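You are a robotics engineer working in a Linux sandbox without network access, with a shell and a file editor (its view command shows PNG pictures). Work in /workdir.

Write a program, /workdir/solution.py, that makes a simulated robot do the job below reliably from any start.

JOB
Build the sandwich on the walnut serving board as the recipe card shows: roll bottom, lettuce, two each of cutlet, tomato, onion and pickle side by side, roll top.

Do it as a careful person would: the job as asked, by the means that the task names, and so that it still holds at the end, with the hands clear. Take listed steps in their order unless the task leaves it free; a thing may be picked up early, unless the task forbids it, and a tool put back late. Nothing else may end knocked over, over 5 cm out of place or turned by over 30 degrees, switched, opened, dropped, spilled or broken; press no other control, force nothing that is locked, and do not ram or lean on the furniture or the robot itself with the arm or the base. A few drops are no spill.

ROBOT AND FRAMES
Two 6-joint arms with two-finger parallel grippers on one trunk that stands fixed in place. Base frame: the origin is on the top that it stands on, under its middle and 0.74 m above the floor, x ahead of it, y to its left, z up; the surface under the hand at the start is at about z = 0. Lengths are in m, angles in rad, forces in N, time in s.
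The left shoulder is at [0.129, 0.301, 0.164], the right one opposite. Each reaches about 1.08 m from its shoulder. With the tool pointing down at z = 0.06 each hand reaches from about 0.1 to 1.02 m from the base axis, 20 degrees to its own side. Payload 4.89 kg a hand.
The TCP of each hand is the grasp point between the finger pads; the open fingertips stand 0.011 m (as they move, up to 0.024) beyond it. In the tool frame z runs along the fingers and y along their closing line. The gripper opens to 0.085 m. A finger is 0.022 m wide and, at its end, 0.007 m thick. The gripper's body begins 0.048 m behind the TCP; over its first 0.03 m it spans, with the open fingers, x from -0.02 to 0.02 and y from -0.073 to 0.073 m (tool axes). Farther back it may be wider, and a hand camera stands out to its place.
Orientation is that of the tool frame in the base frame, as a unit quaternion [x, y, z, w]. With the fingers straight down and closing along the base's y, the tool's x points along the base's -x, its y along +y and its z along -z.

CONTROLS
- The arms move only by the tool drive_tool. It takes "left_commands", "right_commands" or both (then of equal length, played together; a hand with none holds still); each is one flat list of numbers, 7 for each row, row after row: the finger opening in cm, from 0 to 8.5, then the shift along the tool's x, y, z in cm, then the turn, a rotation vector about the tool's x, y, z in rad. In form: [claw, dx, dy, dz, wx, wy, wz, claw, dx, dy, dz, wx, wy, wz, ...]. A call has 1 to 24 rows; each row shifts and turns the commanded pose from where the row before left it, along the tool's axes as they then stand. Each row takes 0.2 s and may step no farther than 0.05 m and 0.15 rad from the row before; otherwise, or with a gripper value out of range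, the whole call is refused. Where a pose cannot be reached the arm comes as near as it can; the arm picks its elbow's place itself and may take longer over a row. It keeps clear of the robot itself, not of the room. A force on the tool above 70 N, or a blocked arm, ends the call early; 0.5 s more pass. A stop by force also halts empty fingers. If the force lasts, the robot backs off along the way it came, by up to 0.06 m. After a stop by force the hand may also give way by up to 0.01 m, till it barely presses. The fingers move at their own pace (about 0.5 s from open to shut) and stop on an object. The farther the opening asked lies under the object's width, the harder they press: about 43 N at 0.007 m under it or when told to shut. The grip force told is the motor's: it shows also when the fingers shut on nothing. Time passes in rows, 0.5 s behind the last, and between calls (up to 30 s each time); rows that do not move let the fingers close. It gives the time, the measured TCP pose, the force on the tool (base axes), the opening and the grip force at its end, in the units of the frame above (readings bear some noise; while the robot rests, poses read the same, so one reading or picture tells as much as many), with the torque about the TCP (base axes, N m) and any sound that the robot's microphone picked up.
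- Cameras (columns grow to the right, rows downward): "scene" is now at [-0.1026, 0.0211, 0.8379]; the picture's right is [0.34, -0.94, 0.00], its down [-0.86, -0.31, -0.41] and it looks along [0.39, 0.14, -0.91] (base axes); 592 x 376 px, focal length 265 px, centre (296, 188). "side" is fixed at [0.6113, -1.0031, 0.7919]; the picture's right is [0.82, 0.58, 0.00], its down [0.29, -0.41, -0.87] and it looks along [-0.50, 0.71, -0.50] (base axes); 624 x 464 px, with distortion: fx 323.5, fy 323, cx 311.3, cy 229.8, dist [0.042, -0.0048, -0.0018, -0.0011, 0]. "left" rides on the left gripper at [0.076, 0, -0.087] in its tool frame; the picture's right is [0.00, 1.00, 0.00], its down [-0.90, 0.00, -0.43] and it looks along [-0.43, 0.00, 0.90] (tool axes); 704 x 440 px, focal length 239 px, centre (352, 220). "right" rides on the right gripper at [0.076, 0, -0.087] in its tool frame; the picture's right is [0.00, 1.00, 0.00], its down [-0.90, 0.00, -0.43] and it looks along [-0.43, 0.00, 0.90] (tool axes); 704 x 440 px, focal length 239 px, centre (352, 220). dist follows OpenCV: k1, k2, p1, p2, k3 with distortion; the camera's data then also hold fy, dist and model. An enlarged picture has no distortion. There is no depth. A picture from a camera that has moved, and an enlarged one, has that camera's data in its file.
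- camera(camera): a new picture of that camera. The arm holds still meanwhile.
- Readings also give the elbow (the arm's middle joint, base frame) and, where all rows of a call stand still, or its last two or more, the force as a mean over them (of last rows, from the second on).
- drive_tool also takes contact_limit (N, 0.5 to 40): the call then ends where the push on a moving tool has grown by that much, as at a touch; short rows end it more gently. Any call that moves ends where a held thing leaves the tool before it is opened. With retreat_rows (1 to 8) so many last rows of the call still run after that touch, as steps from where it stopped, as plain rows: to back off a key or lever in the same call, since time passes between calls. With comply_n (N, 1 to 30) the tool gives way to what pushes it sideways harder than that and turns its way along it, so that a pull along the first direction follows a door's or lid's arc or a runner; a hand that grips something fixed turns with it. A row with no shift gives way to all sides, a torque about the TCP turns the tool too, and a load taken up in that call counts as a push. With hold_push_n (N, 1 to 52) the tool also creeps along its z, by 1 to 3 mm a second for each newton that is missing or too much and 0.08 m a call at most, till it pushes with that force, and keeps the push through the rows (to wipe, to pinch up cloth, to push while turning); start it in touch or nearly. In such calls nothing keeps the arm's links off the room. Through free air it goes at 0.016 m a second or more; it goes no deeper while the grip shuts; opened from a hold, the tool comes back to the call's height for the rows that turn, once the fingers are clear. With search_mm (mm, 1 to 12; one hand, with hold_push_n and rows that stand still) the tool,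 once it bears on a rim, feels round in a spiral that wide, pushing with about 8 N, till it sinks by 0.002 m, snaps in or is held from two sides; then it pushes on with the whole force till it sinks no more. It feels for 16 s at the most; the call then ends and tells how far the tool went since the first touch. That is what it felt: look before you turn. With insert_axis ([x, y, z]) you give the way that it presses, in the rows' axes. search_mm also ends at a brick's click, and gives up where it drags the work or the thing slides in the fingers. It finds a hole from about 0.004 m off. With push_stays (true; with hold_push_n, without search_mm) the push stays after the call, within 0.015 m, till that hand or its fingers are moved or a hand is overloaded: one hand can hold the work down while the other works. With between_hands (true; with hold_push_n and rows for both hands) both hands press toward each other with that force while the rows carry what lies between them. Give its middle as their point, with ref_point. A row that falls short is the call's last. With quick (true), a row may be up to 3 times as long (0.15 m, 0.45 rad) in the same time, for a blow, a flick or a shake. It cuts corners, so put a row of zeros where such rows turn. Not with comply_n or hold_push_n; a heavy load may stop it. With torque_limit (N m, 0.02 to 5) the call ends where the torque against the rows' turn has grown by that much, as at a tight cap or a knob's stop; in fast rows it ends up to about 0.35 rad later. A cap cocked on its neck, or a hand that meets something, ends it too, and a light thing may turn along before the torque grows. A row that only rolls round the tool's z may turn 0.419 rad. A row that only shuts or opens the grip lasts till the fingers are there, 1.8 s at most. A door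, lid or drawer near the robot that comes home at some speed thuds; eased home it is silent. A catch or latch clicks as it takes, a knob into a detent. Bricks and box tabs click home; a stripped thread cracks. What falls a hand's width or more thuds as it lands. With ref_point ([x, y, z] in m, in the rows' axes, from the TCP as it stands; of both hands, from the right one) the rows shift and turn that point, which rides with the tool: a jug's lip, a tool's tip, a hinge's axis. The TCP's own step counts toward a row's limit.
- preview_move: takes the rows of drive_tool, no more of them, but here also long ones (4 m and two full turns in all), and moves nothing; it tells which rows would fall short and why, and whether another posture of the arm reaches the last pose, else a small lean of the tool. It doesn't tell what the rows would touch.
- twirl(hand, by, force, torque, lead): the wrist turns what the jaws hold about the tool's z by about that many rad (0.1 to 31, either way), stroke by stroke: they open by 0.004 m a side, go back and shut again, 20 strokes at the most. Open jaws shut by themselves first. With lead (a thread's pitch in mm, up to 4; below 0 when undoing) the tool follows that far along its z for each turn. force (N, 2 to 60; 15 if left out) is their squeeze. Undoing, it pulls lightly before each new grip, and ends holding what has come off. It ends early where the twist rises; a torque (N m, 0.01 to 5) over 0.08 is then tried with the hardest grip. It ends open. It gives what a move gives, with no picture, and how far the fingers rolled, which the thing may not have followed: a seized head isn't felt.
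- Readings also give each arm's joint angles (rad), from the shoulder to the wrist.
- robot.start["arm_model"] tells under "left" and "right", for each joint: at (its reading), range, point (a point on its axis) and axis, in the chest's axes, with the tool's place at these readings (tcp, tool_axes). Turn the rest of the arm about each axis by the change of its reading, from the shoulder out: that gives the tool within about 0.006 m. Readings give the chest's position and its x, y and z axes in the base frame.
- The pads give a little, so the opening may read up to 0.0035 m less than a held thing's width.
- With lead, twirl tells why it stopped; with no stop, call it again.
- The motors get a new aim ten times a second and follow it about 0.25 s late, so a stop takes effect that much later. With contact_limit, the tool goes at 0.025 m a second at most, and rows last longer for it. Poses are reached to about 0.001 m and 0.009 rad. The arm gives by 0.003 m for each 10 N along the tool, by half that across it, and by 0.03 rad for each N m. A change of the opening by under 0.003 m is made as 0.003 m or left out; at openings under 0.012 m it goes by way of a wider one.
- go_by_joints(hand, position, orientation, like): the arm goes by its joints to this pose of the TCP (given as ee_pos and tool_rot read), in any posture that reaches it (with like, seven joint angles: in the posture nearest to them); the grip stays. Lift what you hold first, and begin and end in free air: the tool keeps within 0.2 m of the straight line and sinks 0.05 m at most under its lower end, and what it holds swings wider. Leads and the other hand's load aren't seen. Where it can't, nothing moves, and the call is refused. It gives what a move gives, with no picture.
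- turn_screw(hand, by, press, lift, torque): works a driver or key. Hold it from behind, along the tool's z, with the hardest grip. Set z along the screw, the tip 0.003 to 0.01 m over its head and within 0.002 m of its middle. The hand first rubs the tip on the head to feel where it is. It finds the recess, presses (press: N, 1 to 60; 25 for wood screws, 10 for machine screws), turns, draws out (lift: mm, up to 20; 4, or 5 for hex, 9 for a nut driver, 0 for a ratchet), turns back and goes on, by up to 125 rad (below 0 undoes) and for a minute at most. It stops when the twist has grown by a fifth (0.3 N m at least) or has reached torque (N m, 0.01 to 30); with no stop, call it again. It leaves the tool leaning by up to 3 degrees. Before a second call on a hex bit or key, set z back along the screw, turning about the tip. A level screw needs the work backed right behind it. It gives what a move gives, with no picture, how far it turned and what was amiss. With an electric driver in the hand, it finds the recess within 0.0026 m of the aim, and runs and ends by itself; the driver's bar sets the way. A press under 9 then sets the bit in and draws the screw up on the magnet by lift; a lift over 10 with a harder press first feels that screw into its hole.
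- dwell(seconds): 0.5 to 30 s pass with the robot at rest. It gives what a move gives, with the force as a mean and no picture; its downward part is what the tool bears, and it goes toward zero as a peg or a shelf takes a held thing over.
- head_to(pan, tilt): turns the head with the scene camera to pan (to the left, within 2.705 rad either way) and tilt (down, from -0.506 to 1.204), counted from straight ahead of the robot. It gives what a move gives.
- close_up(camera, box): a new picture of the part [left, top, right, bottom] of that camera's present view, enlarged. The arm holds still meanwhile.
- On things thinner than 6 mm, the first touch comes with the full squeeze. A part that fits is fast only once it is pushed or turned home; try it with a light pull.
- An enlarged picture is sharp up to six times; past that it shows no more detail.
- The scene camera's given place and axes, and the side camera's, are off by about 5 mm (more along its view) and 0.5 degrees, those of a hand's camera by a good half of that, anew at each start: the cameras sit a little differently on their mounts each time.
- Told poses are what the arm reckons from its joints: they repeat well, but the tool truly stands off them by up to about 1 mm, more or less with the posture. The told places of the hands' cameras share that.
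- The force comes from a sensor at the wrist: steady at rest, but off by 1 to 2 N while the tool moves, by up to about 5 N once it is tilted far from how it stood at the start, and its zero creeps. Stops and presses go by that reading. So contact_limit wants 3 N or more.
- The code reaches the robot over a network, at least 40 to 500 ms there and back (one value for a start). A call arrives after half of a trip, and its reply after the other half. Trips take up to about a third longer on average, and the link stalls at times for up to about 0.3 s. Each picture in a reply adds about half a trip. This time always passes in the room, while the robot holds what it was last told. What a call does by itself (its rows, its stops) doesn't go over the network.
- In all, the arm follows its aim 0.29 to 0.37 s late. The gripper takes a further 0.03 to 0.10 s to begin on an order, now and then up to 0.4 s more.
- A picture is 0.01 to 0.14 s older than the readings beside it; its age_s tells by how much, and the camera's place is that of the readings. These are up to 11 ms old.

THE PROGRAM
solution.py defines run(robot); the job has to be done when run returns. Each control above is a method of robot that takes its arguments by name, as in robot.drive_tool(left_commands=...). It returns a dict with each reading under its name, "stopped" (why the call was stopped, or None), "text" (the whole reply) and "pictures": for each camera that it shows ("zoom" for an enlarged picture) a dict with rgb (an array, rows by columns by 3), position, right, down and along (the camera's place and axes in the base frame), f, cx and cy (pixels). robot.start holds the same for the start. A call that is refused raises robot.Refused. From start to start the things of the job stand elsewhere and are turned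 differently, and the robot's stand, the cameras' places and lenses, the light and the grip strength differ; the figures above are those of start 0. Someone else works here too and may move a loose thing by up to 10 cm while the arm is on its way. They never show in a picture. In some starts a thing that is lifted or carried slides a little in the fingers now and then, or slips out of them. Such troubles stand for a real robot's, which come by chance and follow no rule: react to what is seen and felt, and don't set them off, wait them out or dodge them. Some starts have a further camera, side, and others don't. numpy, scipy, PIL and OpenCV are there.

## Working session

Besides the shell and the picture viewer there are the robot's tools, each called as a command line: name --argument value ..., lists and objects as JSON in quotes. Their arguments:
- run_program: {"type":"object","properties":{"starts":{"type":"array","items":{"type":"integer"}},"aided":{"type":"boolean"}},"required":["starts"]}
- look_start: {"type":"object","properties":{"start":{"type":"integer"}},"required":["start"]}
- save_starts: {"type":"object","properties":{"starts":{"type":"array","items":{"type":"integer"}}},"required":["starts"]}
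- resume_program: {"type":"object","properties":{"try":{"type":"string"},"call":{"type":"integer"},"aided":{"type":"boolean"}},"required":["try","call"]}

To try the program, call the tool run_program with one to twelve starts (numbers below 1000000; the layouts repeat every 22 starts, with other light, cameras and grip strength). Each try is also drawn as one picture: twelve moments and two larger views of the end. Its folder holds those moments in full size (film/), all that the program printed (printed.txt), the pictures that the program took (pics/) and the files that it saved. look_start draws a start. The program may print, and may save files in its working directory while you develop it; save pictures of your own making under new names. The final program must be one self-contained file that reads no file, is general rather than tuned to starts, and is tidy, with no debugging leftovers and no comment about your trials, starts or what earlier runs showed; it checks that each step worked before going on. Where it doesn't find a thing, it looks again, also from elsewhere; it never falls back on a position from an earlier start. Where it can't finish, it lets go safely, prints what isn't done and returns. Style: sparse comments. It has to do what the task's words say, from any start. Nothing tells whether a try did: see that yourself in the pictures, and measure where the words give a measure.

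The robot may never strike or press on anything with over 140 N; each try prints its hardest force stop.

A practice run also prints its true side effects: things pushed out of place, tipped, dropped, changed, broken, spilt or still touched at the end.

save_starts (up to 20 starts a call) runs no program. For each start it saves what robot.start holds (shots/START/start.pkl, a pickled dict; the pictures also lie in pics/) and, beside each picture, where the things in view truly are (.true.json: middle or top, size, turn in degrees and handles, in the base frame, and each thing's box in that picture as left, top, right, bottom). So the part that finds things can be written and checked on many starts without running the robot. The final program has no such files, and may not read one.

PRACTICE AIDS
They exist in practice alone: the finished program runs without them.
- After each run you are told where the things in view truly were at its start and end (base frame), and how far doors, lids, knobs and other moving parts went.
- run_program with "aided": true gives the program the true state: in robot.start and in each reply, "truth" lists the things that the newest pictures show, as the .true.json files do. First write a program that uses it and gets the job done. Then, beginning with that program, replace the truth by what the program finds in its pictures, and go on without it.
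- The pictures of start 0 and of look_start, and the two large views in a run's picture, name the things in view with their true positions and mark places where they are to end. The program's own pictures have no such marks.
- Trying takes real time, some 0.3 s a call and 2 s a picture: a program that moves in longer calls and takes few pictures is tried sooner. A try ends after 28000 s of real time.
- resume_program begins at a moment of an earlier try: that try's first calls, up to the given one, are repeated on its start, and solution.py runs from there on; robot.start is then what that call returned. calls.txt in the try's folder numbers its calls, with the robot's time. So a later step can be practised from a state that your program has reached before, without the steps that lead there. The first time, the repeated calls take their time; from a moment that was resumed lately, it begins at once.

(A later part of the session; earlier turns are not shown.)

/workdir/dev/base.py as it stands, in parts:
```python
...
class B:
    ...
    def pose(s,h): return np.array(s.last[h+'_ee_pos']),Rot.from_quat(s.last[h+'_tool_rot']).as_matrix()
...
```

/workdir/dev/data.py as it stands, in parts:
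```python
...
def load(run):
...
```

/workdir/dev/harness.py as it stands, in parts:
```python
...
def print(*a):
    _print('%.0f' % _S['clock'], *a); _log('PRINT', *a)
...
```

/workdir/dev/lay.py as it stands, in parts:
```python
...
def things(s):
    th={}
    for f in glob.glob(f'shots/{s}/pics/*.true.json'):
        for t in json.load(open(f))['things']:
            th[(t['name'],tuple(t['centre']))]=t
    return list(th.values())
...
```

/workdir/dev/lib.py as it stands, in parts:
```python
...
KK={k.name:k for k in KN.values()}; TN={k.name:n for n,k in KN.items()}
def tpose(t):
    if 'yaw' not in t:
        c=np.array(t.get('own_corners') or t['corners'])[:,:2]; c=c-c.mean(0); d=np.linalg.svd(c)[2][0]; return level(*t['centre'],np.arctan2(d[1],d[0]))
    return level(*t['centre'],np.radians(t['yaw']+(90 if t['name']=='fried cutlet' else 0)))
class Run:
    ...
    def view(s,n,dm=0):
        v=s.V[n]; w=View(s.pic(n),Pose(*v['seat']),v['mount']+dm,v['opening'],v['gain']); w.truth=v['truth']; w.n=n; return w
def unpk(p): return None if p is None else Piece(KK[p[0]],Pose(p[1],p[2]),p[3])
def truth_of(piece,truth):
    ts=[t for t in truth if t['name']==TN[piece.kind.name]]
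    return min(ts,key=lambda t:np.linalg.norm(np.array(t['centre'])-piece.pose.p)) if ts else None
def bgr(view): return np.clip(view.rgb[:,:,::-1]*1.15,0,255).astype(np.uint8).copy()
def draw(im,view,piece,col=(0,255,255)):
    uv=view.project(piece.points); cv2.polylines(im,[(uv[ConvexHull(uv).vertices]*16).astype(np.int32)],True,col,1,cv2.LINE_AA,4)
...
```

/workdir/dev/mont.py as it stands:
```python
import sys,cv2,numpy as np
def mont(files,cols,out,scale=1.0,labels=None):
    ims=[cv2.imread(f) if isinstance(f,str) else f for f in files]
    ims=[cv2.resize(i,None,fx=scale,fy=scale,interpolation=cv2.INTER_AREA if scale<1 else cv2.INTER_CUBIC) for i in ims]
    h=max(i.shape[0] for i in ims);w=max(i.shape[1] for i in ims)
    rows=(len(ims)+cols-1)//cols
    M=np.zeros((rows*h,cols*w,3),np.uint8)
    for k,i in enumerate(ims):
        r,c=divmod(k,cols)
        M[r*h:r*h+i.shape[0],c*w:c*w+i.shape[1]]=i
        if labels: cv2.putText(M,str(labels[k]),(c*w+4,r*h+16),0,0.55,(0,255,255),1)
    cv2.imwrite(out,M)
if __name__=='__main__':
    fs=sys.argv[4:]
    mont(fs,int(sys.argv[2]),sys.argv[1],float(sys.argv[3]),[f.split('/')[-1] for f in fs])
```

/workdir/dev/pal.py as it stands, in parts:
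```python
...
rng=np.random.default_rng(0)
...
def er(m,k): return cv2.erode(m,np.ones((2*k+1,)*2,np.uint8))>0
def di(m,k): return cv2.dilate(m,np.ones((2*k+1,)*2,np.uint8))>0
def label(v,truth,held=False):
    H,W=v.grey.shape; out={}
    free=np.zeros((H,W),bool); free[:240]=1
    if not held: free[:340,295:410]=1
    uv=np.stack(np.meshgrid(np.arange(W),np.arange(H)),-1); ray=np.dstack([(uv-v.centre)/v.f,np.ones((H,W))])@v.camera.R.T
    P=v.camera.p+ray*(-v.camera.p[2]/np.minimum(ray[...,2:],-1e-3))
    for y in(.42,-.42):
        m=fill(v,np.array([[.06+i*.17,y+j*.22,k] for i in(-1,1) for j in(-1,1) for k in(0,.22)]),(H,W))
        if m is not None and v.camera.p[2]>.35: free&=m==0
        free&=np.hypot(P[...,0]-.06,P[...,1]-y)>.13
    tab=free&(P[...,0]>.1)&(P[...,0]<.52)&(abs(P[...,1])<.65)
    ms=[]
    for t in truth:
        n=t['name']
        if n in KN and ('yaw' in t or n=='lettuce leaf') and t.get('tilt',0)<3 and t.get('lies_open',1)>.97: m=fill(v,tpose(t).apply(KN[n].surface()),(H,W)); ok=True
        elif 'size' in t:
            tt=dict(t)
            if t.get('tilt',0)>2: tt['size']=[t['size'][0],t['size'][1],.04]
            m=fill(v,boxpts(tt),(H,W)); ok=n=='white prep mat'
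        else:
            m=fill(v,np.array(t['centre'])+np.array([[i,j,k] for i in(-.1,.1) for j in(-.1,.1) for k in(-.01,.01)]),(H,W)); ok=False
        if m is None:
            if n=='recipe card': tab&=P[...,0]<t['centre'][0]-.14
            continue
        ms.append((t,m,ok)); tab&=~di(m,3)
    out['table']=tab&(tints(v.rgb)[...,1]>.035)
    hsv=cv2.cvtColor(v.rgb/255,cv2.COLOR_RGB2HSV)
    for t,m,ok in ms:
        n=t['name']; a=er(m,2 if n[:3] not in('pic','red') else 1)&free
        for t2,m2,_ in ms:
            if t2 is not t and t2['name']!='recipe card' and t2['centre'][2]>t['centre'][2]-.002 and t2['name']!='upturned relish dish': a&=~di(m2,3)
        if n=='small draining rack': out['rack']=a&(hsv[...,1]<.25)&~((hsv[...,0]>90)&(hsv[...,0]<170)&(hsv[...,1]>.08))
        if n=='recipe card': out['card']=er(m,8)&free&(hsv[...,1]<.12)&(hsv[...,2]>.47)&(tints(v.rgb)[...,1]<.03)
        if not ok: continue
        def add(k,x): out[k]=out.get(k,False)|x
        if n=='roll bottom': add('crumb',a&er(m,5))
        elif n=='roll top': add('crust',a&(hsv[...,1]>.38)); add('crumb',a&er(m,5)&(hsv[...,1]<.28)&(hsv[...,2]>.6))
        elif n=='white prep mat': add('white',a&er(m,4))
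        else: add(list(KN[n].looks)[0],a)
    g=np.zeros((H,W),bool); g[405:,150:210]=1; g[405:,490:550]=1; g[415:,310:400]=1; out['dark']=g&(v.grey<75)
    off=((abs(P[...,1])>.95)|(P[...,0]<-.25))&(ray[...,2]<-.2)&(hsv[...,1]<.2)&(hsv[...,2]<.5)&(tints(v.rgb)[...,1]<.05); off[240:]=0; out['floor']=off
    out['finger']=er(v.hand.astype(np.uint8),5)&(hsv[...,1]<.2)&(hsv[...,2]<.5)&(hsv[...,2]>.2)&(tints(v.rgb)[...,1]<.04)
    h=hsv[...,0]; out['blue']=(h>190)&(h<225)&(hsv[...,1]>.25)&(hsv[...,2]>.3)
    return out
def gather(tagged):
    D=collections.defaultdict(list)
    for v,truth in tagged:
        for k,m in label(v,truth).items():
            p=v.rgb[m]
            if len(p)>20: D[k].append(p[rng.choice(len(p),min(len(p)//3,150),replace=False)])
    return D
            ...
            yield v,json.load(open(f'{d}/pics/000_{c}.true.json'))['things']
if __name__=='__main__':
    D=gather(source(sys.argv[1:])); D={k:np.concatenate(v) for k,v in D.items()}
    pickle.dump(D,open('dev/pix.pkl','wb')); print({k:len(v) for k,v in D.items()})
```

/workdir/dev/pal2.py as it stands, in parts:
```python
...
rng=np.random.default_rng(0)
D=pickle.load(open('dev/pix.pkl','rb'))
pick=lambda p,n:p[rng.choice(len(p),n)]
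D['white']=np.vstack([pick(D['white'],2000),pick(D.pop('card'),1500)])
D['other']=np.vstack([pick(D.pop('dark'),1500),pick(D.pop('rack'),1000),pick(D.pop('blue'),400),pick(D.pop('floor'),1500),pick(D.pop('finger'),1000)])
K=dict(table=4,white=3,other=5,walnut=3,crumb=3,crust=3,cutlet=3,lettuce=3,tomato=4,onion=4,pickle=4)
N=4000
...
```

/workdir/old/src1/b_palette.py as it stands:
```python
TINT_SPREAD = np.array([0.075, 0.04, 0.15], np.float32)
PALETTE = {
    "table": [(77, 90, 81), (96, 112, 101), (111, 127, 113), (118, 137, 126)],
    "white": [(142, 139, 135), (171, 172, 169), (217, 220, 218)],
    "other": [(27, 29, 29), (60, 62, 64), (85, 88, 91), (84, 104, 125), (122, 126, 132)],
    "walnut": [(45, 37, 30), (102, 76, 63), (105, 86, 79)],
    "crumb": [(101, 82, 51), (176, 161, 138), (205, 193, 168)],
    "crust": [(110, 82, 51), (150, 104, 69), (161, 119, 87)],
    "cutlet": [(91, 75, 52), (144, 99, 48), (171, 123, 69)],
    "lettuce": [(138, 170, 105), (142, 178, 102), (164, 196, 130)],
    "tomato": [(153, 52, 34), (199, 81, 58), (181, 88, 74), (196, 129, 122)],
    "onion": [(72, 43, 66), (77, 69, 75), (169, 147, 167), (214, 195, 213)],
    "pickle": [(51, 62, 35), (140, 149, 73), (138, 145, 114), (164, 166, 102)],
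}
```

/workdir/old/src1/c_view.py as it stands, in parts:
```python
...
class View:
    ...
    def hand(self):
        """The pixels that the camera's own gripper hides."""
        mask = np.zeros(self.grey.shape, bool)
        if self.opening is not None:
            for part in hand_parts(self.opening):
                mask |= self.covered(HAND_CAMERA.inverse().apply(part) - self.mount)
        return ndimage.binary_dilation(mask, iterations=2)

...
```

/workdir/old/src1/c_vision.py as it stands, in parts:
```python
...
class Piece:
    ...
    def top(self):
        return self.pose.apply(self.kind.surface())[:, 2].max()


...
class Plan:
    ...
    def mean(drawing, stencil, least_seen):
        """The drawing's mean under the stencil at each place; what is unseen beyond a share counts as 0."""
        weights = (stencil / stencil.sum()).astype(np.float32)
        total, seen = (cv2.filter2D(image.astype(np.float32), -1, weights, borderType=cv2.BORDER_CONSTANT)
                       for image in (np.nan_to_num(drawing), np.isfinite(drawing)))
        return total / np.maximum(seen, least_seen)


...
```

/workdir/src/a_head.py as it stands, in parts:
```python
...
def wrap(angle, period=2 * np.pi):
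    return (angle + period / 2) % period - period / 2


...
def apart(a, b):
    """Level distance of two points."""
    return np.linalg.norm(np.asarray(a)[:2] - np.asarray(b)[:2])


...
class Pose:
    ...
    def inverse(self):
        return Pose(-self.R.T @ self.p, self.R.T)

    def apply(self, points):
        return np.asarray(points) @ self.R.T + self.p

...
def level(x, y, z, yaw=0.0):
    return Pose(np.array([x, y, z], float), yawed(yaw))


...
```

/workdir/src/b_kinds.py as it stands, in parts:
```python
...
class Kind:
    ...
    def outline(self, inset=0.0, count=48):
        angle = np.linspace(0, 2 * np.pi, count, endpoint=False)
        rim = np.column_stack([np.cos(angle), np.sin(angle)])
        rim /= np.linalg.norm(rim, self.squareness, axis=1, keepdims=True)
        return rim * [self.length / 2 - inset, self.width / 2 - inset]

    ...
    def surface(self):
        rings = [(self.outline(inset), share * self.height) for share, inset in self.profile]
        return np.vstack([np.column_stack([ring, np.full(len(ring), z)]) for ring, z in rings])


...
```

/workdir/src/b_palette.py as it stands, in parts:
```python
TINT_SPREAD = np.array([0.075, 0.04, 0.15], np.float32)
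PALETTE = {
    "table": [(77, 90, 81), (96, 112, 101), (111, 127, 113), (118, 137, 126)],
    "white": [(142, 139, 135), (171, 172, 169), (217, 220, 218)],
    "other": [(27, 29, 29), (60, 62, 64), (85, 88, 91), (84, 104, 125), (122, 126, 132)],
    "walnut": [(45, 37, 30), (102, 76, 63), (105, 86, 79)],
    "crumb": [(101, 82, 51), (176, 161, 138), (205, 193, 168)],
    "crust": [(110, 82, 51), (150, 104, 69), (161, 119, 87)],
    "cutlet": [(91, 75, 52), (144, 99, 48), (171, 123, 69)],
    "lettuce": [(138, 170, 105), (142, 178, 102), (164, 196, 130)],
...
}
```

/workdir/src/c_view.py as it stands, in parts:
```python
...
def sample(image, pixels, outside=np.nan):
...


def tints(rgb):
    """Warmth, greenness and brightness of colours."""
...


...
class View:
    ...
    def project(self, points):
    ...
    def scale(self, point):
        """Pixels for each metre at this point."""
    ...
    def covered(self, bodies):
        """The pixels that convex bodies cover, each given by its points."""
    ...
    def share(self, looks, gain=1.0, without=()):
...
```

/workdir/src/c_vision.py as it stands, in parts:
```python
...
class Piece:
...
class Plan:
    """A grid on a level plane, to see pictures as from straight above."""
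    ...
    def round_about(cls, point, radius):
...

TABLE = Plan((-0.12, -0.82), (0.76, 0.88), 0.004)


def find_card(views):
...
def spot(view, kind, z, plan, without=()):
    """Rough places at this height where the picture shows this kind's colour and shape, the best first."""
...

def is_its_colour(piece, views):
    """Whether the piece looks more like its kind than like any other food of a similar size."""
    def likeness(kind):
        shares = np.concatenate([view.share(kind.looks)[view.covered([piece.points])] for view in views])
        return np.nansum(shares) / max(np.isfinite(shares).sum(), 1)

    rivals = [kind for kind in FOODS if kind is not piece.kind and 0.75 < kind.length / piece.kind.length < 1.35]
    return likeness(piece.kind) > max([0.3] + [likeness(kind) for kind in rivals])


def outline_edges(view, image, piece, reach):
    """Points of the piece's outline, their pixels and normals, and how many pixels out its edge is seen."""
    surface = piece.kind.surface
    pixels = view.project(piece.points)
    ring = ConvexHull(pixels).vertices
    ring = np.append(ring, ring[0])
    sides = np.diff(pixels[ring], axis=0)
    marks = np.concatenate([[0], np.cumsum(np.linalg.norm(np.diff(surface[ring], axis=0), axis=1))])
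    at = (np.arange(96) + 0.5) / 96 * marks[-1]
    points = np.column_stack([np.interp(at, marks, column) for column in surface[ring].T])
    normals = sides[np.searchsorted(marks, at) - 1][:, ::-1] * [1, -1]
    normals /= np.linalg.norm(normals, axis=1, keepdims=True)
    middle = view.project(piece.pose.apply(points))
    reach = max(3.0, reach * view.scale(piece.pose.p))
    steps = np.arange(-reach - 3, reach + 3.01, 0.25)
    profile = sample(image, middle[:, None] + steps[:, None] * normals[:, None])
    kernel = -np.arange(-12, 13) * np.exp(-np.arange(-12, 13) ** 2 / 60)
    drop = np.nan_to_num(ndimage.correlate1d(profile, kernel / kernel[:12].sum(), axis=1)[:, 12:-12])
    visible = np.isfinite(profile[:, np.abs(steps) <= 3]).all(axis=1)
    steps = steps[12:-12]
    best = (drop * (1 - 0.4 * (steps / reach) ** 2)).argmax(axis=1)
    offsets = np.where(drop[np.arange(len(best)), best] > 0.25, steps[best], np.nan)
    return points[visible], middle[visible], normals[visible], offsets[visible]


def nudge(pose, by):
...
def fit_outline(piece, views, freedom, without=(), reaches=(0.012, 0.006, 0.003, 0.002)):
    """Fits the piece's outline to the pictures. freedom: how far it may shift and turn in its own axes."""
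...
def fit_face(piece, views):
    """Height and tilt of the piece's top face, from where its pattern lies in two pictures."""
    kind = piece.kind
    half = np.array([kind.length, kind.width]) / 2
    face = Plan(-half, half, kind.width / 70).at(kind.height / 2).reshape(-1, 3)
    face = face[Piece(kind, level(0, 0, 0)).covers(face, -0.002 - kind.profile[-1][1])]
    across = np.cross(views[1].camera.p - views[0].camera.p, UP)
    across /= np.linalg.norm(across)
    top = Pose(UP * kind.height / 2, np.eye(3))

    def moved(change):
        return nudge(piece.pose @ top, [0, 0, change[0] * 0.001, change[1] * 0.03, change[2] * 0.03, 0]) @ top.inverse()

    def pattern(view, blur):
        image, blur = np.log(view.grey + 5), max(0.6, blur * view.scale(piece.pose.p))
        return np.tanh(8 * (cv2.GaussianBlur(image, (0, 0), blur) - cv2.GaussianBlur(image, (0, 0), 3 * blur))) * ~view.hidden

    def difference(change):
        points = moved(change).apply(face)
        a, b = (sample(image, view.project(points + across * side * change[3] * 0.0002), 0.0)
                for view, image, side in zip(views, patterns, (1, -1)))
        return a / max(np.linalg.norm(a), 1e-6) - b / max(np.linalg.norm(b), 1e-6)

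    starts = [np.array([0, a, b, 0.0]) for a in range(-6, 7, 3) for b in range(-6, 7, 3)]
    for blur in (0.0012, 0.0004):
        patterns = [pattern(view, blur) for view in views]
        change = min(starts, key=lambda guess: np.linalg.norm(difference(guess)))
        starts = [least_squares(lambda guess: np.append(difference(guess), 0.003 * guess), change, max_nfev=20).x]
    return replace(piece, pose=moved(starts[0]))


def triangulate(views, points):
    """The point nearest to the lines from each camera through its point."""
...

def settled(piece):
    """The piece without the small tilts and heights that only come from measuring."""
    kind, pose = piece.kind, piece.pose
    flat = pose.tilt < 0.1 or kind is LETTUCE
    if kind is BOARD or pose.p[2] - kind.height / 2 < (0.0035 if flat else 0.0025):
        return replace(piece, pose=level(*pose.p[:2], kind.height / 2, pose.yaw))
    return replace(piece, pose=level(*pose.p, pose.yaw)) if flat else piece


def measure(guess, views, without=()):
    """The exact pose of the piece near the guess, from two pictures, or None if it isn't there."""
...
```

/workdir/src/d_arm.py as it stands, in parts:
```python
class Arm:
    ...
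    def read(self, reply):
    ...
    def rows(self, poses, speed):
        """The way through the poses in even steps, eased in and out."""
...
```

```bash
cd /workdir/dev && python3 - <<'EOF'
s=open('pal.py').read()
s=s.replace("KN[n].surface()","KN[n].surface")
s=s.replace("""    free=np.zeros((H,W),bool); free[:240]=1
    if not held: free[:340,295:410]=1
""","""    full=(H,W)==(440,704) and v.f<300
    free=~di(v.hidden.astype(np.uint8),6)
    if full: free[340:]=0
""")
s=s.replace("""    g=np.zeros((H,W),bool); g[405:""","""    if not full: return out
    g=np.zeros((H,W),bool); g[405:""")
s=s.replace("er(v.hand.astype(np.uint8),5)","er(v.hidden.astype(np.uint8),7)")
s=s.replace("a=er(m,2 if n[:3] not in('pic','red') else 1)&free","a=er(m,max(1 if n[:3] in('pic','red') else 2,int(.0015*v.scale(np.array(t['centre'])))))&free")
s=s.replace("ok=n=='white prep mat'","ok=n=='white prep mat'")
s=s.replace("""        if not ok: continue
""","""        if not ok: continue
        if n in('lettuce leaf','roll bottom','roll top') and t['centre'][2]>.045 and v.opening<.084: continue
""")
s=s.replace("a&=~di(m2,3)","a&=~di(m2,3 if t2['name']!='lettuce leaf' else 6)")
s=s[:s.index('def gather')]+'''
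if __name__=='__main__':
    D=collections.defaultdict(list); DM=np.array([0.13,-2.07,-0.78])*1e-3
    for pat in sys.argv[1:]:
      for r in sorted(glob.glob('/workdir/runs/'+pat)):
        R=Run(r); old=os.path.basename(r)<'011'
        for n in sorted(k for k in R.V if k):
            if not R.V[n]['truth']: continue
            v=R.view(n,DM*old)
            for k,m in label(v,v.truth).items():
                p=v.rgb[m]
                if len(p)>12: D[k].append(p[rng.choice(len(p),min(len(p),60),replace=False)])
    D={k:np.concatenate(v) for k,v in D.items()}
    pickle.dump(D,open('pix2.pkl','wb')); print({k:len(v) for k,v in D.items()})
'''
open('pal.py','w').write(s)
EOF
time python3 pal.py '009_*' '010_*'
python3 - <<'EOF'
import pickle,numpy as np,cv2
D=pickle.load(open('/workdir/dev/pix2.pkl','rb')); rng=np.random.default_rng(0); rows=[]
for k,p in D.items():
    p=p[rng.choice(len(p),1200)]; p=p[np.argsort(p.sum(1))]; im=np.clip(p[:,::-1],0,255).astype(np.uint8).reshape(200,6,3).transpose(1,0,2)
    im=cv2.resize(im,None,fx=6,fy=6,interpolation=cv2.INTER_NEAREST); cv2.putText(im,k,(2,14),0,.5,(0,255,255)); rows.append(im)
cv2.imwrite('/workdir/dev/m1.png',np.vstack(rows))
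EOF
```

```text
{'table': 74460, 'lettuce': 41366, 'cutlet': 41997, 'tomato': 38308, 'onion': 40259, 'pickle': 35369, 'crust': 26004, 'walnut': 56633, 'rack': 36631, 'dark': 55740, 'floor': 5781, 'finger': 55740, 'blue': 30092, 'crumb': 31541, 'card': 9530, 'white': 45145}
real	1m47.013s
user	1m40.435s
sys	0m5.851s
```

View /workdir/dev/m1.png

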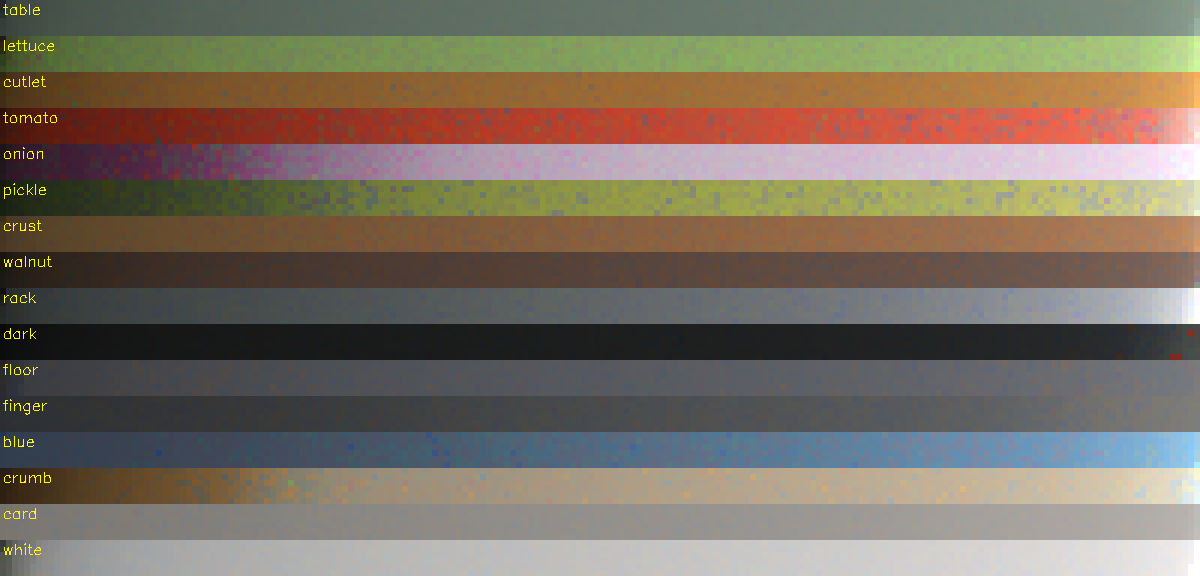

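```bash
cd /workdir && cp src/b_palette.py old/b_palette_010.py && python3 - <<'EOF'
s=open('dev/pal2.py').read()
s=s.replace("D=pickle.load(open('dev/pix.pkl','rb'))\n","""D=pickle.load(open('dev/pix2.pkl','rb')); D0=pickle.load(open('dev/pix.pkl','rb'))
for k in D: D[k]=np.vstack([D[k],D0[k][rng.choice(len(D0[k]),len(D[k])//2)]])
t=tints(D['pickle']); D['pickle']=D['pickle'][t[:,1]>.05]
t=tints(D['crumb']); D['crumb']=D['crumb'][(t[:,0]<.5)&(t[:,1]<.07)]
t=tints(D['onion']); D['onion']=D['onion'][t[:,0]<.35]
for k,f in(('pickle',.05),('tomato',.05),('onion',.1)):
    b=D[k][D[k].min(1)>np.quantile(D[k].min(1),1-f)]; D[k]=np.vstack([D[k],b[rng.choice(len(b),len(D[k])//5)]])
""")
s=s.replace("K=dict(table=4,white=3,other=5,walnut=3,crumb=3,crust=3,cutlet=3,lettuce=3,tomato=4,onion=4,pickle=4)","K=dict(table=4,white=3,other=5,walnut=3,crumb=3,crust=4,cutlet=4,lettuce=3,tomato=5,onion=5,pickle=5)")
open('dev/pal2.py','w').write(s)
EOF
PYTHONPATH=dev python3 dev/pal2.py && cd dev && python3 crops.py
```

```text
Traceback (most recent call last):
  File "/workdir/dev/pal2.py", line 1, in <module>
    from lib import *
  File "/workdir/dev/lib.py", line 3, in <module>
    from mont import mont
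  File "/workdir/dev/mont.py", line 1, in <module>
    import sys,cv2,numpy as np
ModuleNotFoundError: No module named 'cv2'
```

```bash
cd /workdir && python3 dev/pal2.py && cd dev && python3 crops.py
```

```text
0.20002605599472018
table    [100   0   0   0   0   0   0   0   0   0   0]
white    [ 0 94  3  0  1  0  0  0  0  1  0]
other    [ 2  6 91  1  0  0  0  0  0  0  0]
walnut   [ 0  0  1 96  1  2  0  0  0  0  0]
crumb    [ 0  5  0  1 91  1  0  0  0  0  0]
crust    [ 0  0  0  1  0 94  5  0  0  0  0]
cutlet   [ 0  0  0  0  0  6 93  0  0  0  0]
lettuce  [ 0  0  0  0  0  0  0 97  0  0  3]
tomato   [ 0  1  0  1  0  1  0  0 96  1  0]
onion    [ 0  7  2  0  0  0  0  0  0 91  0]
pickle   [ 5  1  0  0  6  0  0  5  0  0 83]
TINT_SPREAD = np.array([0.075, 0.04, 0.15], np.float32)
PALETTE = {
    "table": [(74, 87, 78), (94, 109, 97), (105, 124, 114), (121, 138, 124)],
    "white": [(139, 137, 134), (168, 167, 165), (207, 208, 205)],
    "other": [(28, 30, 30), (64, 67, 69), (93, 96, 100), (85, 110, 134), (132, 138, 145)],
    "walnut": [(52, 41, 34), (97, 73, 61), (105, 86, 79)],
    "crumb": [(152, 138, 115), (188, 173, 149), (208, 201, 179)],
    "crust": [(97, 74, 47), (126, 90, 55), (151, 106, 71), (157, 116, 85)],
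    "cutlet": [(105, 73, 38), (142, 97, 46), (163, 119, 69), (174, 122, 64)],
    "lettuce": [(108, 129, 80), (122, 153, 85), (158, 188, 122)],
    "tomato": [(128, 41, 26), (191, 75, 52), (177, 80, 65), (207, 126, 117), (237, 185, 178)],
    "onion": [(55, 42, 51), (73, 38, 64), (126, 90, 119), (179, 160, 179), (231, 216, 235)],
    "pickle": [(54, 64, 41), (129, 138, 63), (154, 158, 88), (187, 187, 135), (185, 192, 160)],

tomato slice 301 [0.79 0.91 0.94 0.96 0.97]
onion slice 300 [0.42 0.56 0.67 0.8  0.91]
pickle chip 263 [0.49 0.63 0.72 0.8  0.91]
cutlet 260 [0.68 0.77 0.83 0.91 0.96]
lettuce leaf 62 [0.91 0.96 0.98 0.98 0.99]
roll top 55 [0.39 0.57 0.61 0.66 0.79]
roll bottom 65 [0.54 0.73 0.77 0.86 0.9 ]
```

```bash
cd /workdir/dev && cat > ev1.py <<'EOF'
import lib
from lib import *
from multiprocessing import Pool
DM=np.array([0.13,-2.07,-0.78])*1e-3
def job(r):
    R=Run(r); out=[]; dm=DM*(os.path.basename(r)<'011')
    for e in R.events:
        if e['f']!='measure': continue
        g=unpk(e['piece']); vs=[R.view(n,dm) for n in e['views']]; t=truth_of(g,vs[0].truth+vs[1].truth)
        rec={}
        ff=fit_face
        def spy(p,v): rec['o']=p; rec['f']=ff(p,v); return rec['f']
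        lib.fit_face=spy
        p=measure(g,vs,*e['a']); lib.fit_face=ff
        near=t is not None and apart(t['centre'],g.pose.p)<.06
        pk=lambda p:None if p is None else (p.kind.name,p.pose.p,p.pose.R,p.score)
        out.append(dict(run=r.split('/')[-1],views=e['views'],kind=g.kind.name,t=t if near else None,old=e['r'],new=pk(p),o=pk(rec.get('o')),f=pk(rec.get('f'))))
    return out
if __name__=='__main__':
    runs=sorted(sum([glob.glob('/workdir/runs/'+a) for a in sys.argv[1:]],[]))
    O=sum(Pool(2).map(job,runs,1),[]); pickle.dump(O,open('ev1.pkl','wb'))
EOF
cat > ev2.py <<'EOF'
from lib import *
O=pickle.load(open('ev1.pkl','rb')); np.set_printoptions(precision=1,suppress=True,linewidth=170)
for o in O:
    if (o['new'] is None)!=(o['t'] is None): print('MISMATCH',o['run'],o['views'],o['kind'],o['new'] and o['new'][1]*1e3,o['t'] and o['t']['centre'])
for k in KK.values():
    E=[]
    for o in O:
        if o['kind']==k.name and o['new'] and o['t']:
            t=o['t']; row=list((o['new'][1]-t['centre'])*1e3)+[np.degrees(wrap(unpk(o['new']).pose.yaw-tpose(t).yaw,np.pi))*(not k.is_round)]
            for key in('o','f','new'): p=unpk(o[key] or o['new']); row+=[(p.pose.p[2]-t['centre'][2])*1e3,np.degrees(p.pose.tilt)-t.get('tilt',0)]
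            E.append(row)
            if abs(row[-1])>5 or abs(row[2])>2 or np.hypot(*row[:2])>3: print('    ',o['run'],o['views'],np.array(row),t['centre'][2],t.get('tilt'))
    E=np.array(E); print(k.name,len(E),'mean',E.mean(0),'\n                 max',abs(E).max(0))
EOF
export OMP_NUM_THREADS=1; time python3 ev1.py '009_*' '010_*' && python3 ev2.py
```

```text
MISMATCH 010_start13 [64, 66] onion slice None [0.138, -0.214, 0.005]
MISMATCH 010_start20 [121, 123] onion slice None [0.198, -0.035, 0.005]
MISMATCH 010_start3 [69, 71] onion slice None [0.19, -0.422, 0.005]
MISMATCH 010_start3 [74, 76] onion slice None [0.19, -0.422, 0.005]
MISMATCH 010_start4 [93, 95] pickle chip None [0.176, -0.362, 0.011]
MISMATCH 010_start4 [98, 100] pickle chip None [0.176, -0.362, 0.011]
MISMATCH 010_start4 [103, 105] pickle chip None [0.176, -0.362, 0.011]
MISMATCH 010_start4 [111, 113] pickle chip None [0.176, -0.362, 0.011]
MISMATCH 010_start4 [116, 118] pickle chip None [0.176, -0.362, 0.011]
     010_start4 [8, 10] [-1.   0.1  3.  -0.6  3.9  7.5  3.   7.4  3.   7.4] 0.01 0
     010_start6 [8, 10] [-0.5  0.8  2.8 -0.5  3.4  9.9  2.8  9.9  2.8  9.9] 0.01 0
roll bottom 12 mean [-0.5  0.2  0.5 -0.2  2.3  4.4  1.5  3.2  0.5  1.4] 
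                 max [1.6 0.8 3.  0.9 3.9 9.9 3.  9.9 3.  9.9]
     010_start3 [126, 127] [ 0.7 -6.1  0.  -0.2  0.9 15.7 -0.5  2.9  0.   0. ] 0.013 0
roll top 8 mean [ 0.3 -0.8  0.  -0.1  0.3  5.7 -0.5  3.6  0.   0. ] 
                 max [ 1.2  6.1  0.   0.5  2.9 15.7  2.8  7.1  0.   0. ]
     010_start14 [15, 17] [-0.8 -0.9  2.2  1.3  2.2  0.   2.2  0.   2.2  0. ] 0.019 None
     010_start6 [16, 18] [ 0.8  0.8 -2.7 -0.3 -2.7  0.  -2.7  0.  -2.7  0. ] 0.019 None
lettuce leaf 12 mean [ 0.5 -0.4  0.5  0.3  0.5  0.   0.5  0.   0.5  0. ] 
                 max [1.8 1.8 2.7 1.3 2.7 0.  2.7 0.  2.7 0. ]
cutlet 30 mean [ 0.1  0.2 -0.2 -1.9 -0.1  1.8 -0.3  0.6 -0.2 -0.2] 
                 max [2.2 2.1 1.6 5.3 1.9 7.7 1.6 2.5 1.6 2. ]
     009_start8 [40, 42] [-1.  -0.4 -0.6 -0.  -0.1  1.4 -0.6  7.6 -0.6  7.6] 0.011 0
     010_start3 [53, 55] [-0.5  0.6 -0.3  0.  -0.   0.3 -0.3  6.2 -0.3  6.2] 0.011 0
tomato slice 26 mean [-0.1 -0.2 -0.2  0.   0.3  2.7 -0.1  2.  -0.2  0.4] 
                 max [1.8 1.8 0.6 0.  1.1 6.8 0.9 7.6 0.6 7.6]
     009_start0 [72, 74] [-0.4  0.4  0.9 -0.   2.   4.4  0.9  7.1  0.9  7.1] 0.011 0
onion slice 26 mean [-0.1 -0.3 -0.4  0.   0.1  4.7 -0.1  2.  -0.4  0.4] 
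                 max [ 1.8  1.7  0.9  0.   2.  10.8  1.1  7.2  0.9  7.1]
     010_start14 [71, 73] [-0.8 -0.1 -0.   0.   1.4 13.1 -0.   6.3 -0.   6.3] 0.011 0
     010_start17 [99, 101] [-1.1 -2.8  2.2  0.   2.  15.   2.2 19.   2.2 19. ] 0.005 0
     010_start20 [150, 152] [-0.9  1.2 -6.5  0.  -3.4 21.2 -3.3  3.5 -6.5  0. ] 0.011 0
     010_start20 [157, 159] [-1.2 -2.1  0.3  0.   0.   8.7  0.3 21.2  0.3 21.2] 0.011 0
pickle chip 27 mean [-0.5 -0.2 -0.5  0.  -0.5  9.6 -0.3 11.  -0.5  1.7] 
                 max [ 2.   2.8  6.5  0.   5.1 24.1  4.  37.2  6.5 21.2]
serving board 11 mean [-0.2 -0.1  0.  -0.1  0.   0.   0.   0.   0.   0. ] 
                 max [2.2 1.1 0.  0.4 0.  0.  0.  0.  0.  0. ]
real	0m40.031s
user	1m15.812s
sys	0m1.720s
```

```bash
cd /workdir/dev && cat > o3.py <<'EOF'
from lib import *
O=pickle.load(open('ev1.pkl','rb')); DM=np.array([0.13,-2.07,-0.78])*1e-3
ims=[]
for run,n in(('010_start17',99),('010_start20',150),('010_start20',157),('010_start14',71)):
    o=[o for o in O if o['run']==run and o['views'][0]==n][0]; R=Run('/workdir/runs/'+run); a=[];b=[]
    for n in o['views']:
        v=R.view(n,DM); q=Piece(PICKLE,tpose(o['t'])); uv=v.project(q.points); c=uv.mean(0); h=np.ptp(uv,axis=0).max()*.7
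        M=np.array([[95/h,0,95-c[0]*95/h],[0,95/h,95-c[1]*95/h]])
        s=cv2.cvtColor((np.nan_to_num(v.share(PICKLE.looks,2.0))*255).astype(np.uint8),cv2.COLOR_GRAY2BGR); draw(s,v,q,(0,0,255)); draw(s,v,unpk(o['o']),(0,255,255))
        a.append(cv2.warpAffine(bgr(v),M,(190,190))); b.append(cv2.warpAffine(s,M,(190,190)))
    ims.append(np.vstack([np.hstack(a),np.hstack(b)]))
cv2.imwrite('m1.png',np.hstack(ims))
from lay import things
import os; os.chdir('/workdir')
for s in range(22):
    for t in things(s):
        if t.get('tilt',0)>1.5: print(s,t['name'],t['centre'][2],t['tilt'],end=' | ')
EOF
python3 o3.py
```

```text
0 fried cutlet 0.02 21 | 2 fried cutlet 0.015 13 | 3 fried cutlet 0.02 22 | 4 fried cutlet 0.015 13 | 4 fried cutlet 0.02 20 | 5 fried cutlet 0.015 13 | 6 fried cutlet 0.016 15 | 6 tomato slice 0.009 10 | 7 tomato slice 0.008 8 | 10 fried cutlet 0.021 3 | 12 fried cutlet 0.019 20 | 13 pickle chip 0.01 19 | 14 fried cutlet 0.017 18 | 14 red onion slice 0.009 12 | 16 fried cutlet 0.015 14 | 18 fried cutlet 0.016 14 | 20 fried cutlet 0.017 27 | 20 fried cutlet 0.02 21 | 
```

View /workdir/dev/m1.png

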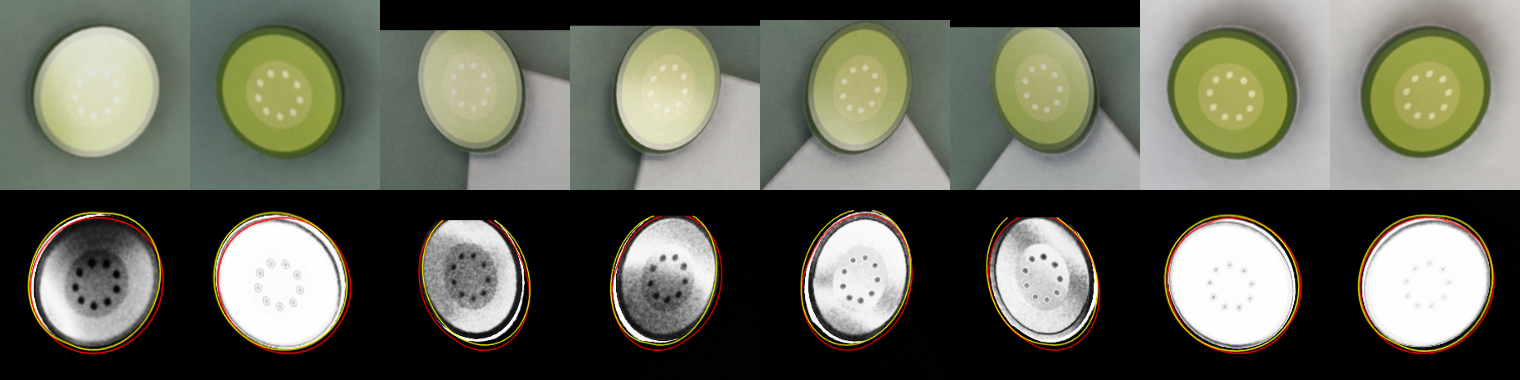

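```bash
cd /workdir && cp -r src old/src2 && python3 - <<'EOF'
p='src/c_vision.py'; s=open(p).read()
a=s.index('def is_its_colour'); b=s.index('def outline_edges')
s=s[:a]+'''def spot_near(view, guess, without=()):
    """The place nearest to the guess where the picture shows such a piece, or None."""
    plan = Plan.round_about(guess.pose.p, guess.kind.length / 2 + 0.06)
    return min(spot(view, guess.kind, guess.pose.p[2], plan, without), default=None,
               key=lambda piece: apart(piece.pose.p, guess.pose.p))


def is_its_colour(piece, view):
    """Whether the piece looks more like its kind than like any other food of a similar size."""
    def likeness(kind):
        shares = view.share(kind.looks)[view.covered([piece.points])]
        return np.nansum(shares) / max(np.isfinite(shares).sum(), 1)

    rivals = [kind for kind in FOODS if kind is not piece.kind and 0.75 < kind.length / piece.kind.length < 1.35]
    return likeness(piece.kind) > max([0.3] + [likeness(kind) for kind in rivals])


'''+s[b:]
a=s.index('    top = Pose(UP * kind.height / 2'); b=s.index('    def pattern(view, blur)')
s=s[:a]+'''    top = Pose(UP * kind.height / 2, np.eye(3))
    flat = level(*(piece.pose @ top).p, piece.pose.yaw)

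    def moved(change):
        return nudge(flat, [0, 0, change[0] * 0.001, change[1] * 0.03, change[2] * 0.03, 0]) @ top.inverse()

'''+s[b:]
s=s.replace('''    starts = [np.array([0, a, b, 0.0]) for a in range(-6, 7, 3) for b in range(-6, 7, 3)]
''','''    slopes = range(-16, 17, 4)
    starts = [np.array([z, a, b, 0.0]) for z, a, b in product((-3, 0, 3), slopes, slopes)]
''')
s=s.replace('''        change = min(starts, key=lambda guess: np.linalg.norm(difference(guess)))
        starts = [least_squares(lambda guess: np.append(difference(guess), 0.003 * guess), change, max_nfev=20).x]
''','''        change = min(starts, key=lambda guess: np.linalg.norm(difference(guess)))
        starts = [least_squares(difference, change, max_nfev=20).x]
''')
s=s.replace('''        return a / max(np.linalg.norm(a), 1e-6) - b / max(np.linalg.norm(b), 1e-6)
''','''        return np.append(a / max(np.linalg.norm(a), 1e-6) - b / max(np.linalg.norm(b), 1e-6), 0.01 * change)
''')
a=s.index('def settled')
s=s[:a]+'''def settled(piece, views):
    """The piece without the small tilts and heights that only come from measuring."""
    kind, pose = piece.kind, piece.pose
    flat = pose.tilt < 0.1 or kind is LETTUCE
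    for colour, z in SUPPORTS.items():
        ring = level(*pose.p[:2], z, pose.yaw).apply(np.pad(kind.outline(-0.008), ((0, 0), (0, 1))))
        shares = np.concatenate([sample(view.share({colour: 1}, without=[piece.points]), view.project(ring)) for view in views])
        surrounded = (shares > 0.5).sum() > 0.93 * np.isfinite(shares).sum()
        over = pose.p[2] - kind.height / 2 - z
        if z == 0 and (kind is BOARD or over < 0.002) or abs(over) < 0.0025 * flat + 0.004 * surrounded:
            return replace(piece, pose=level(*pose.p[:2], z + kind.height / 2, pose.yaw))
    return replace(piece, pose=level(*pose.p, pose.yaw)) if flat else piece


def measure(found, views, without=()):
    """The exact pose of a piece that was spotted in two pictures, or None if they don't agree."""
    kind, spin = found[0].kind, 0.0 if found[0].kind.is_round else 0.3
    piece = Piece(kind, Pose(triangulate(views, [piece.pose.p for piece in found]), found[0].pose.R))
    piece = fit_outline(piece, views, [0.02, 0.02, 0.02, 0.3, 0.3, spin], without)
    if piece.score < 0.5 or not -0.005 < piece.pose.p[2] < 0.12 or not any(is_its_colour(piece, view) for view in views):
        return None
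    piece = settled(piece if kind in (BOARD, LETTUCE) else fit_face(piece, views), views)
    return fit_outline(piece, views, [0.003, 0.003, 0, 0, 0, 0.1 * spin], without, reaches=(0.003, 0.002))
'''
s=s.replace('''TABLE = Plan((-0.12, -0.82), (0.76, 0.88), 0.004)
''','''TABLE = Plan((-0.12, -0.82), (0.76, 0.88), 0.004)
SUPPORTS = {"table": 0.0, "white": 0.006, "walnut": BOARD.height}
''')
open(p,'w').write(s)
p='dev/ev1.py'; s=open(p).read()
s=s.replace("        p=measure(g,vs,*e['a']); lib.fit_face=ff","        fo=[spot_near(v,g,*e['a']) for v in vs]; p=measure(fo,vs,*e['a']) if all(fo) else None; lib.fit_face=ff")
s=s.replace("old=e['r'],","old=e['r'],sc=[f.score if f else 0 for f in fo],")
open(p,'w').write(s)
p='dev/ev2.py'; s=open(p).read()
s=s.replace("t['centre'][2],t.get('tilt'))","t['centre'][2],t.get('tilt'),np.round(o['sc'],2).tolist())")
s+='''for k in (TOMATO,ONION,PICKLE):
    print(k.name,np.percentile([x for o in O if o['kind']==k.name and o['t'] for x in o['sc']],[10,20,30,50,80])*100)
    for o in O:
        if o['kind']==k.name and o['new'] and o['t'] and o['t'].get('tilt',0)>2: print('   tilted',o['run'],o['t']['tilt'],np.degrees(unpk(o['new']).pose.tilt),(o['new'][1]-o['t']['centre'])*1e3)
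'''
open(p,'w').write(s)
EOF
cd dev; export OMP_NUM_THREADS=1; time python3 ev1.py '009_*' '010_*' && python3 ev2.py | grep -v MISM
```

```text
roll bottom 12 mean [-0.4  0.3  0.  -0.1  2.3  4.4 -0.2  1.2  0.   0. ] 
                 max [1.3 1.1 0.  1.  3.9 9.9 1.3 5.  0.  0. ]
roll top 8 mean [-0.6 -0.1  0.  -0.1  0.3  5.7 -1.1  1.9  0.   0. ] 
                 max [ 1.9  0.9  0.   0.4  2.9 15.7  2.8  6.7  0.   0. ]
     009_start8 [16, 18] [-0.   0.2 -2.2 -0.  -2.2  0.  -2.2  0.  -2.2  0. ] 0.019 None [0.9800000190734863, 0.9700000286102295]
     010_start14 [15, 17] [-1.  -0.   2.2  0.6  2.2  0.   2.2  0.   2.2  0. ] 0.019 None [0.9700000286102295, 0.9800000190734863]
     010_start17 [16, 18] [ 1.4 -1.2 -2.2  0.1 -2.2  0.  -2.2  0.  -2.2  0. ] 0.019 None [0.9599999785423279, 0.9599999785423279]
     010_start3 [12, 14] [ 0.5  1.2 -2.2  0.  -2.2  0.  -2.2  0.  -2.2  0. ] 0.019 None [0.9700000286102295, 0.9800000190734863]
     010_start6 [16, 18] [ 0.4  1.2 -2.2 -0.3 -2.2  0.  -2.2  0.  -2.2  0. ] 0.019 None [0.9700000286102295, 0.9900000095367432]
lettuce leaf 12 mean [ 0.1  0.4  0.  -0.1  0.   0.   0.   0.   0.   0. ] 
                 max [1.4 2.6 2.2 0.6 2.2 0.  2.2 0.  2.2 0. ]
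     009_start8 [24, 26] [ 0.1  0.5  3.  -1.6  0.7  2.7  0.6  0.3  3.   0. ] 0.021 0 [0.8799999952316284, 0.8500000238418579]
cutlet 30 mean [-0.   0.  -0.3 -2.  -0.1  1.8 -0.4  0.2 -0.3 -0.1] 
                 max [1.8 2.  3.  6.5 1.9 7.7 1.7 3.3 3.  1.3]
     009_start8 [40, 42] [-0.6  0.3 -0.8 -0.  -0.1  1.4 -0.7  8.6 -0.8  8.6] 0.011 0 [0.8799999952316284, 0.9599999785423279]
     010_start3 [53, 55] [-0.2  1.4 -0.4  0.  -0.   0.3 -0.  14.5 -0.4 14.5] 0.011 0 [0.9200000166893005, 0.9700000286102295]
tomato slice 26 mean [-0.1 -0.2 -0.5  0.   0.3  2.7 -0.1  1.8 -0.5  0.8] 
                 max [ 1.6  1.4  0.8  0.   1.1  6.8  1.  14.5  0.8 14.5]
onion slice 26 mean [ 0.1 -0.2 -0.5  0.   0.1  4.7 -0.2  1.6 -0.5 -0. ] 
                 max [ 1.5  1.4  0.6  0.   2.  10.8  2.4 13.3  0.6  0.2]
     010_start20 [150, 152] [-0.9 -0.9 -0.3  0.  -3.4 21.2 -0.3  6.4 -0.3  6.4] 0.011 0 [0.6600000262260437, 0.6399999856948853]
     010_start20 [157, 159] [-1.1 -1.3  0.   0.   0.   8.7  0.6 29.9  0.  29.9] 0.011 0 [0.8700000047683716, 0.8100000023841858]
pickle chip 27 mean [-0.2 -0.3 -0.5  0.  -0.5  9.6  0.   8.9 -0.5  1.4] 
                 max [ 1.2  2.7  0.7  0.   5.1 24.1  2.3 29.9  0.7 29.9]
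serving board 11 mean [-0.2 -0.1  0.  -0.1  0.   0.   0.   0.   0.   0. ] 
                 max [2.3 1.1 0.  0.4 0.  0.  0.  0.  0.  0. ]
tomato slice [92.1 95.4 95.6 96.1 96.5]
   tilted 010_start6 10 8.358989788162726 [-0.2 -0.4 -0.5]
onion slice [45.1 55.6 66.4 77.1 86.4]
   tilted 010_start14 12 11.80769844133476 [-0.4 -0.9  0.4]
pickle chip [ 0.  56.2 76.  96.6 98.9]
   tilted 010_start13 19 19.180280535484144 [ 0.1 -0.9 -0.7]
real	0m51.680s
user	1m39.588s
sys	0m1.739s
```

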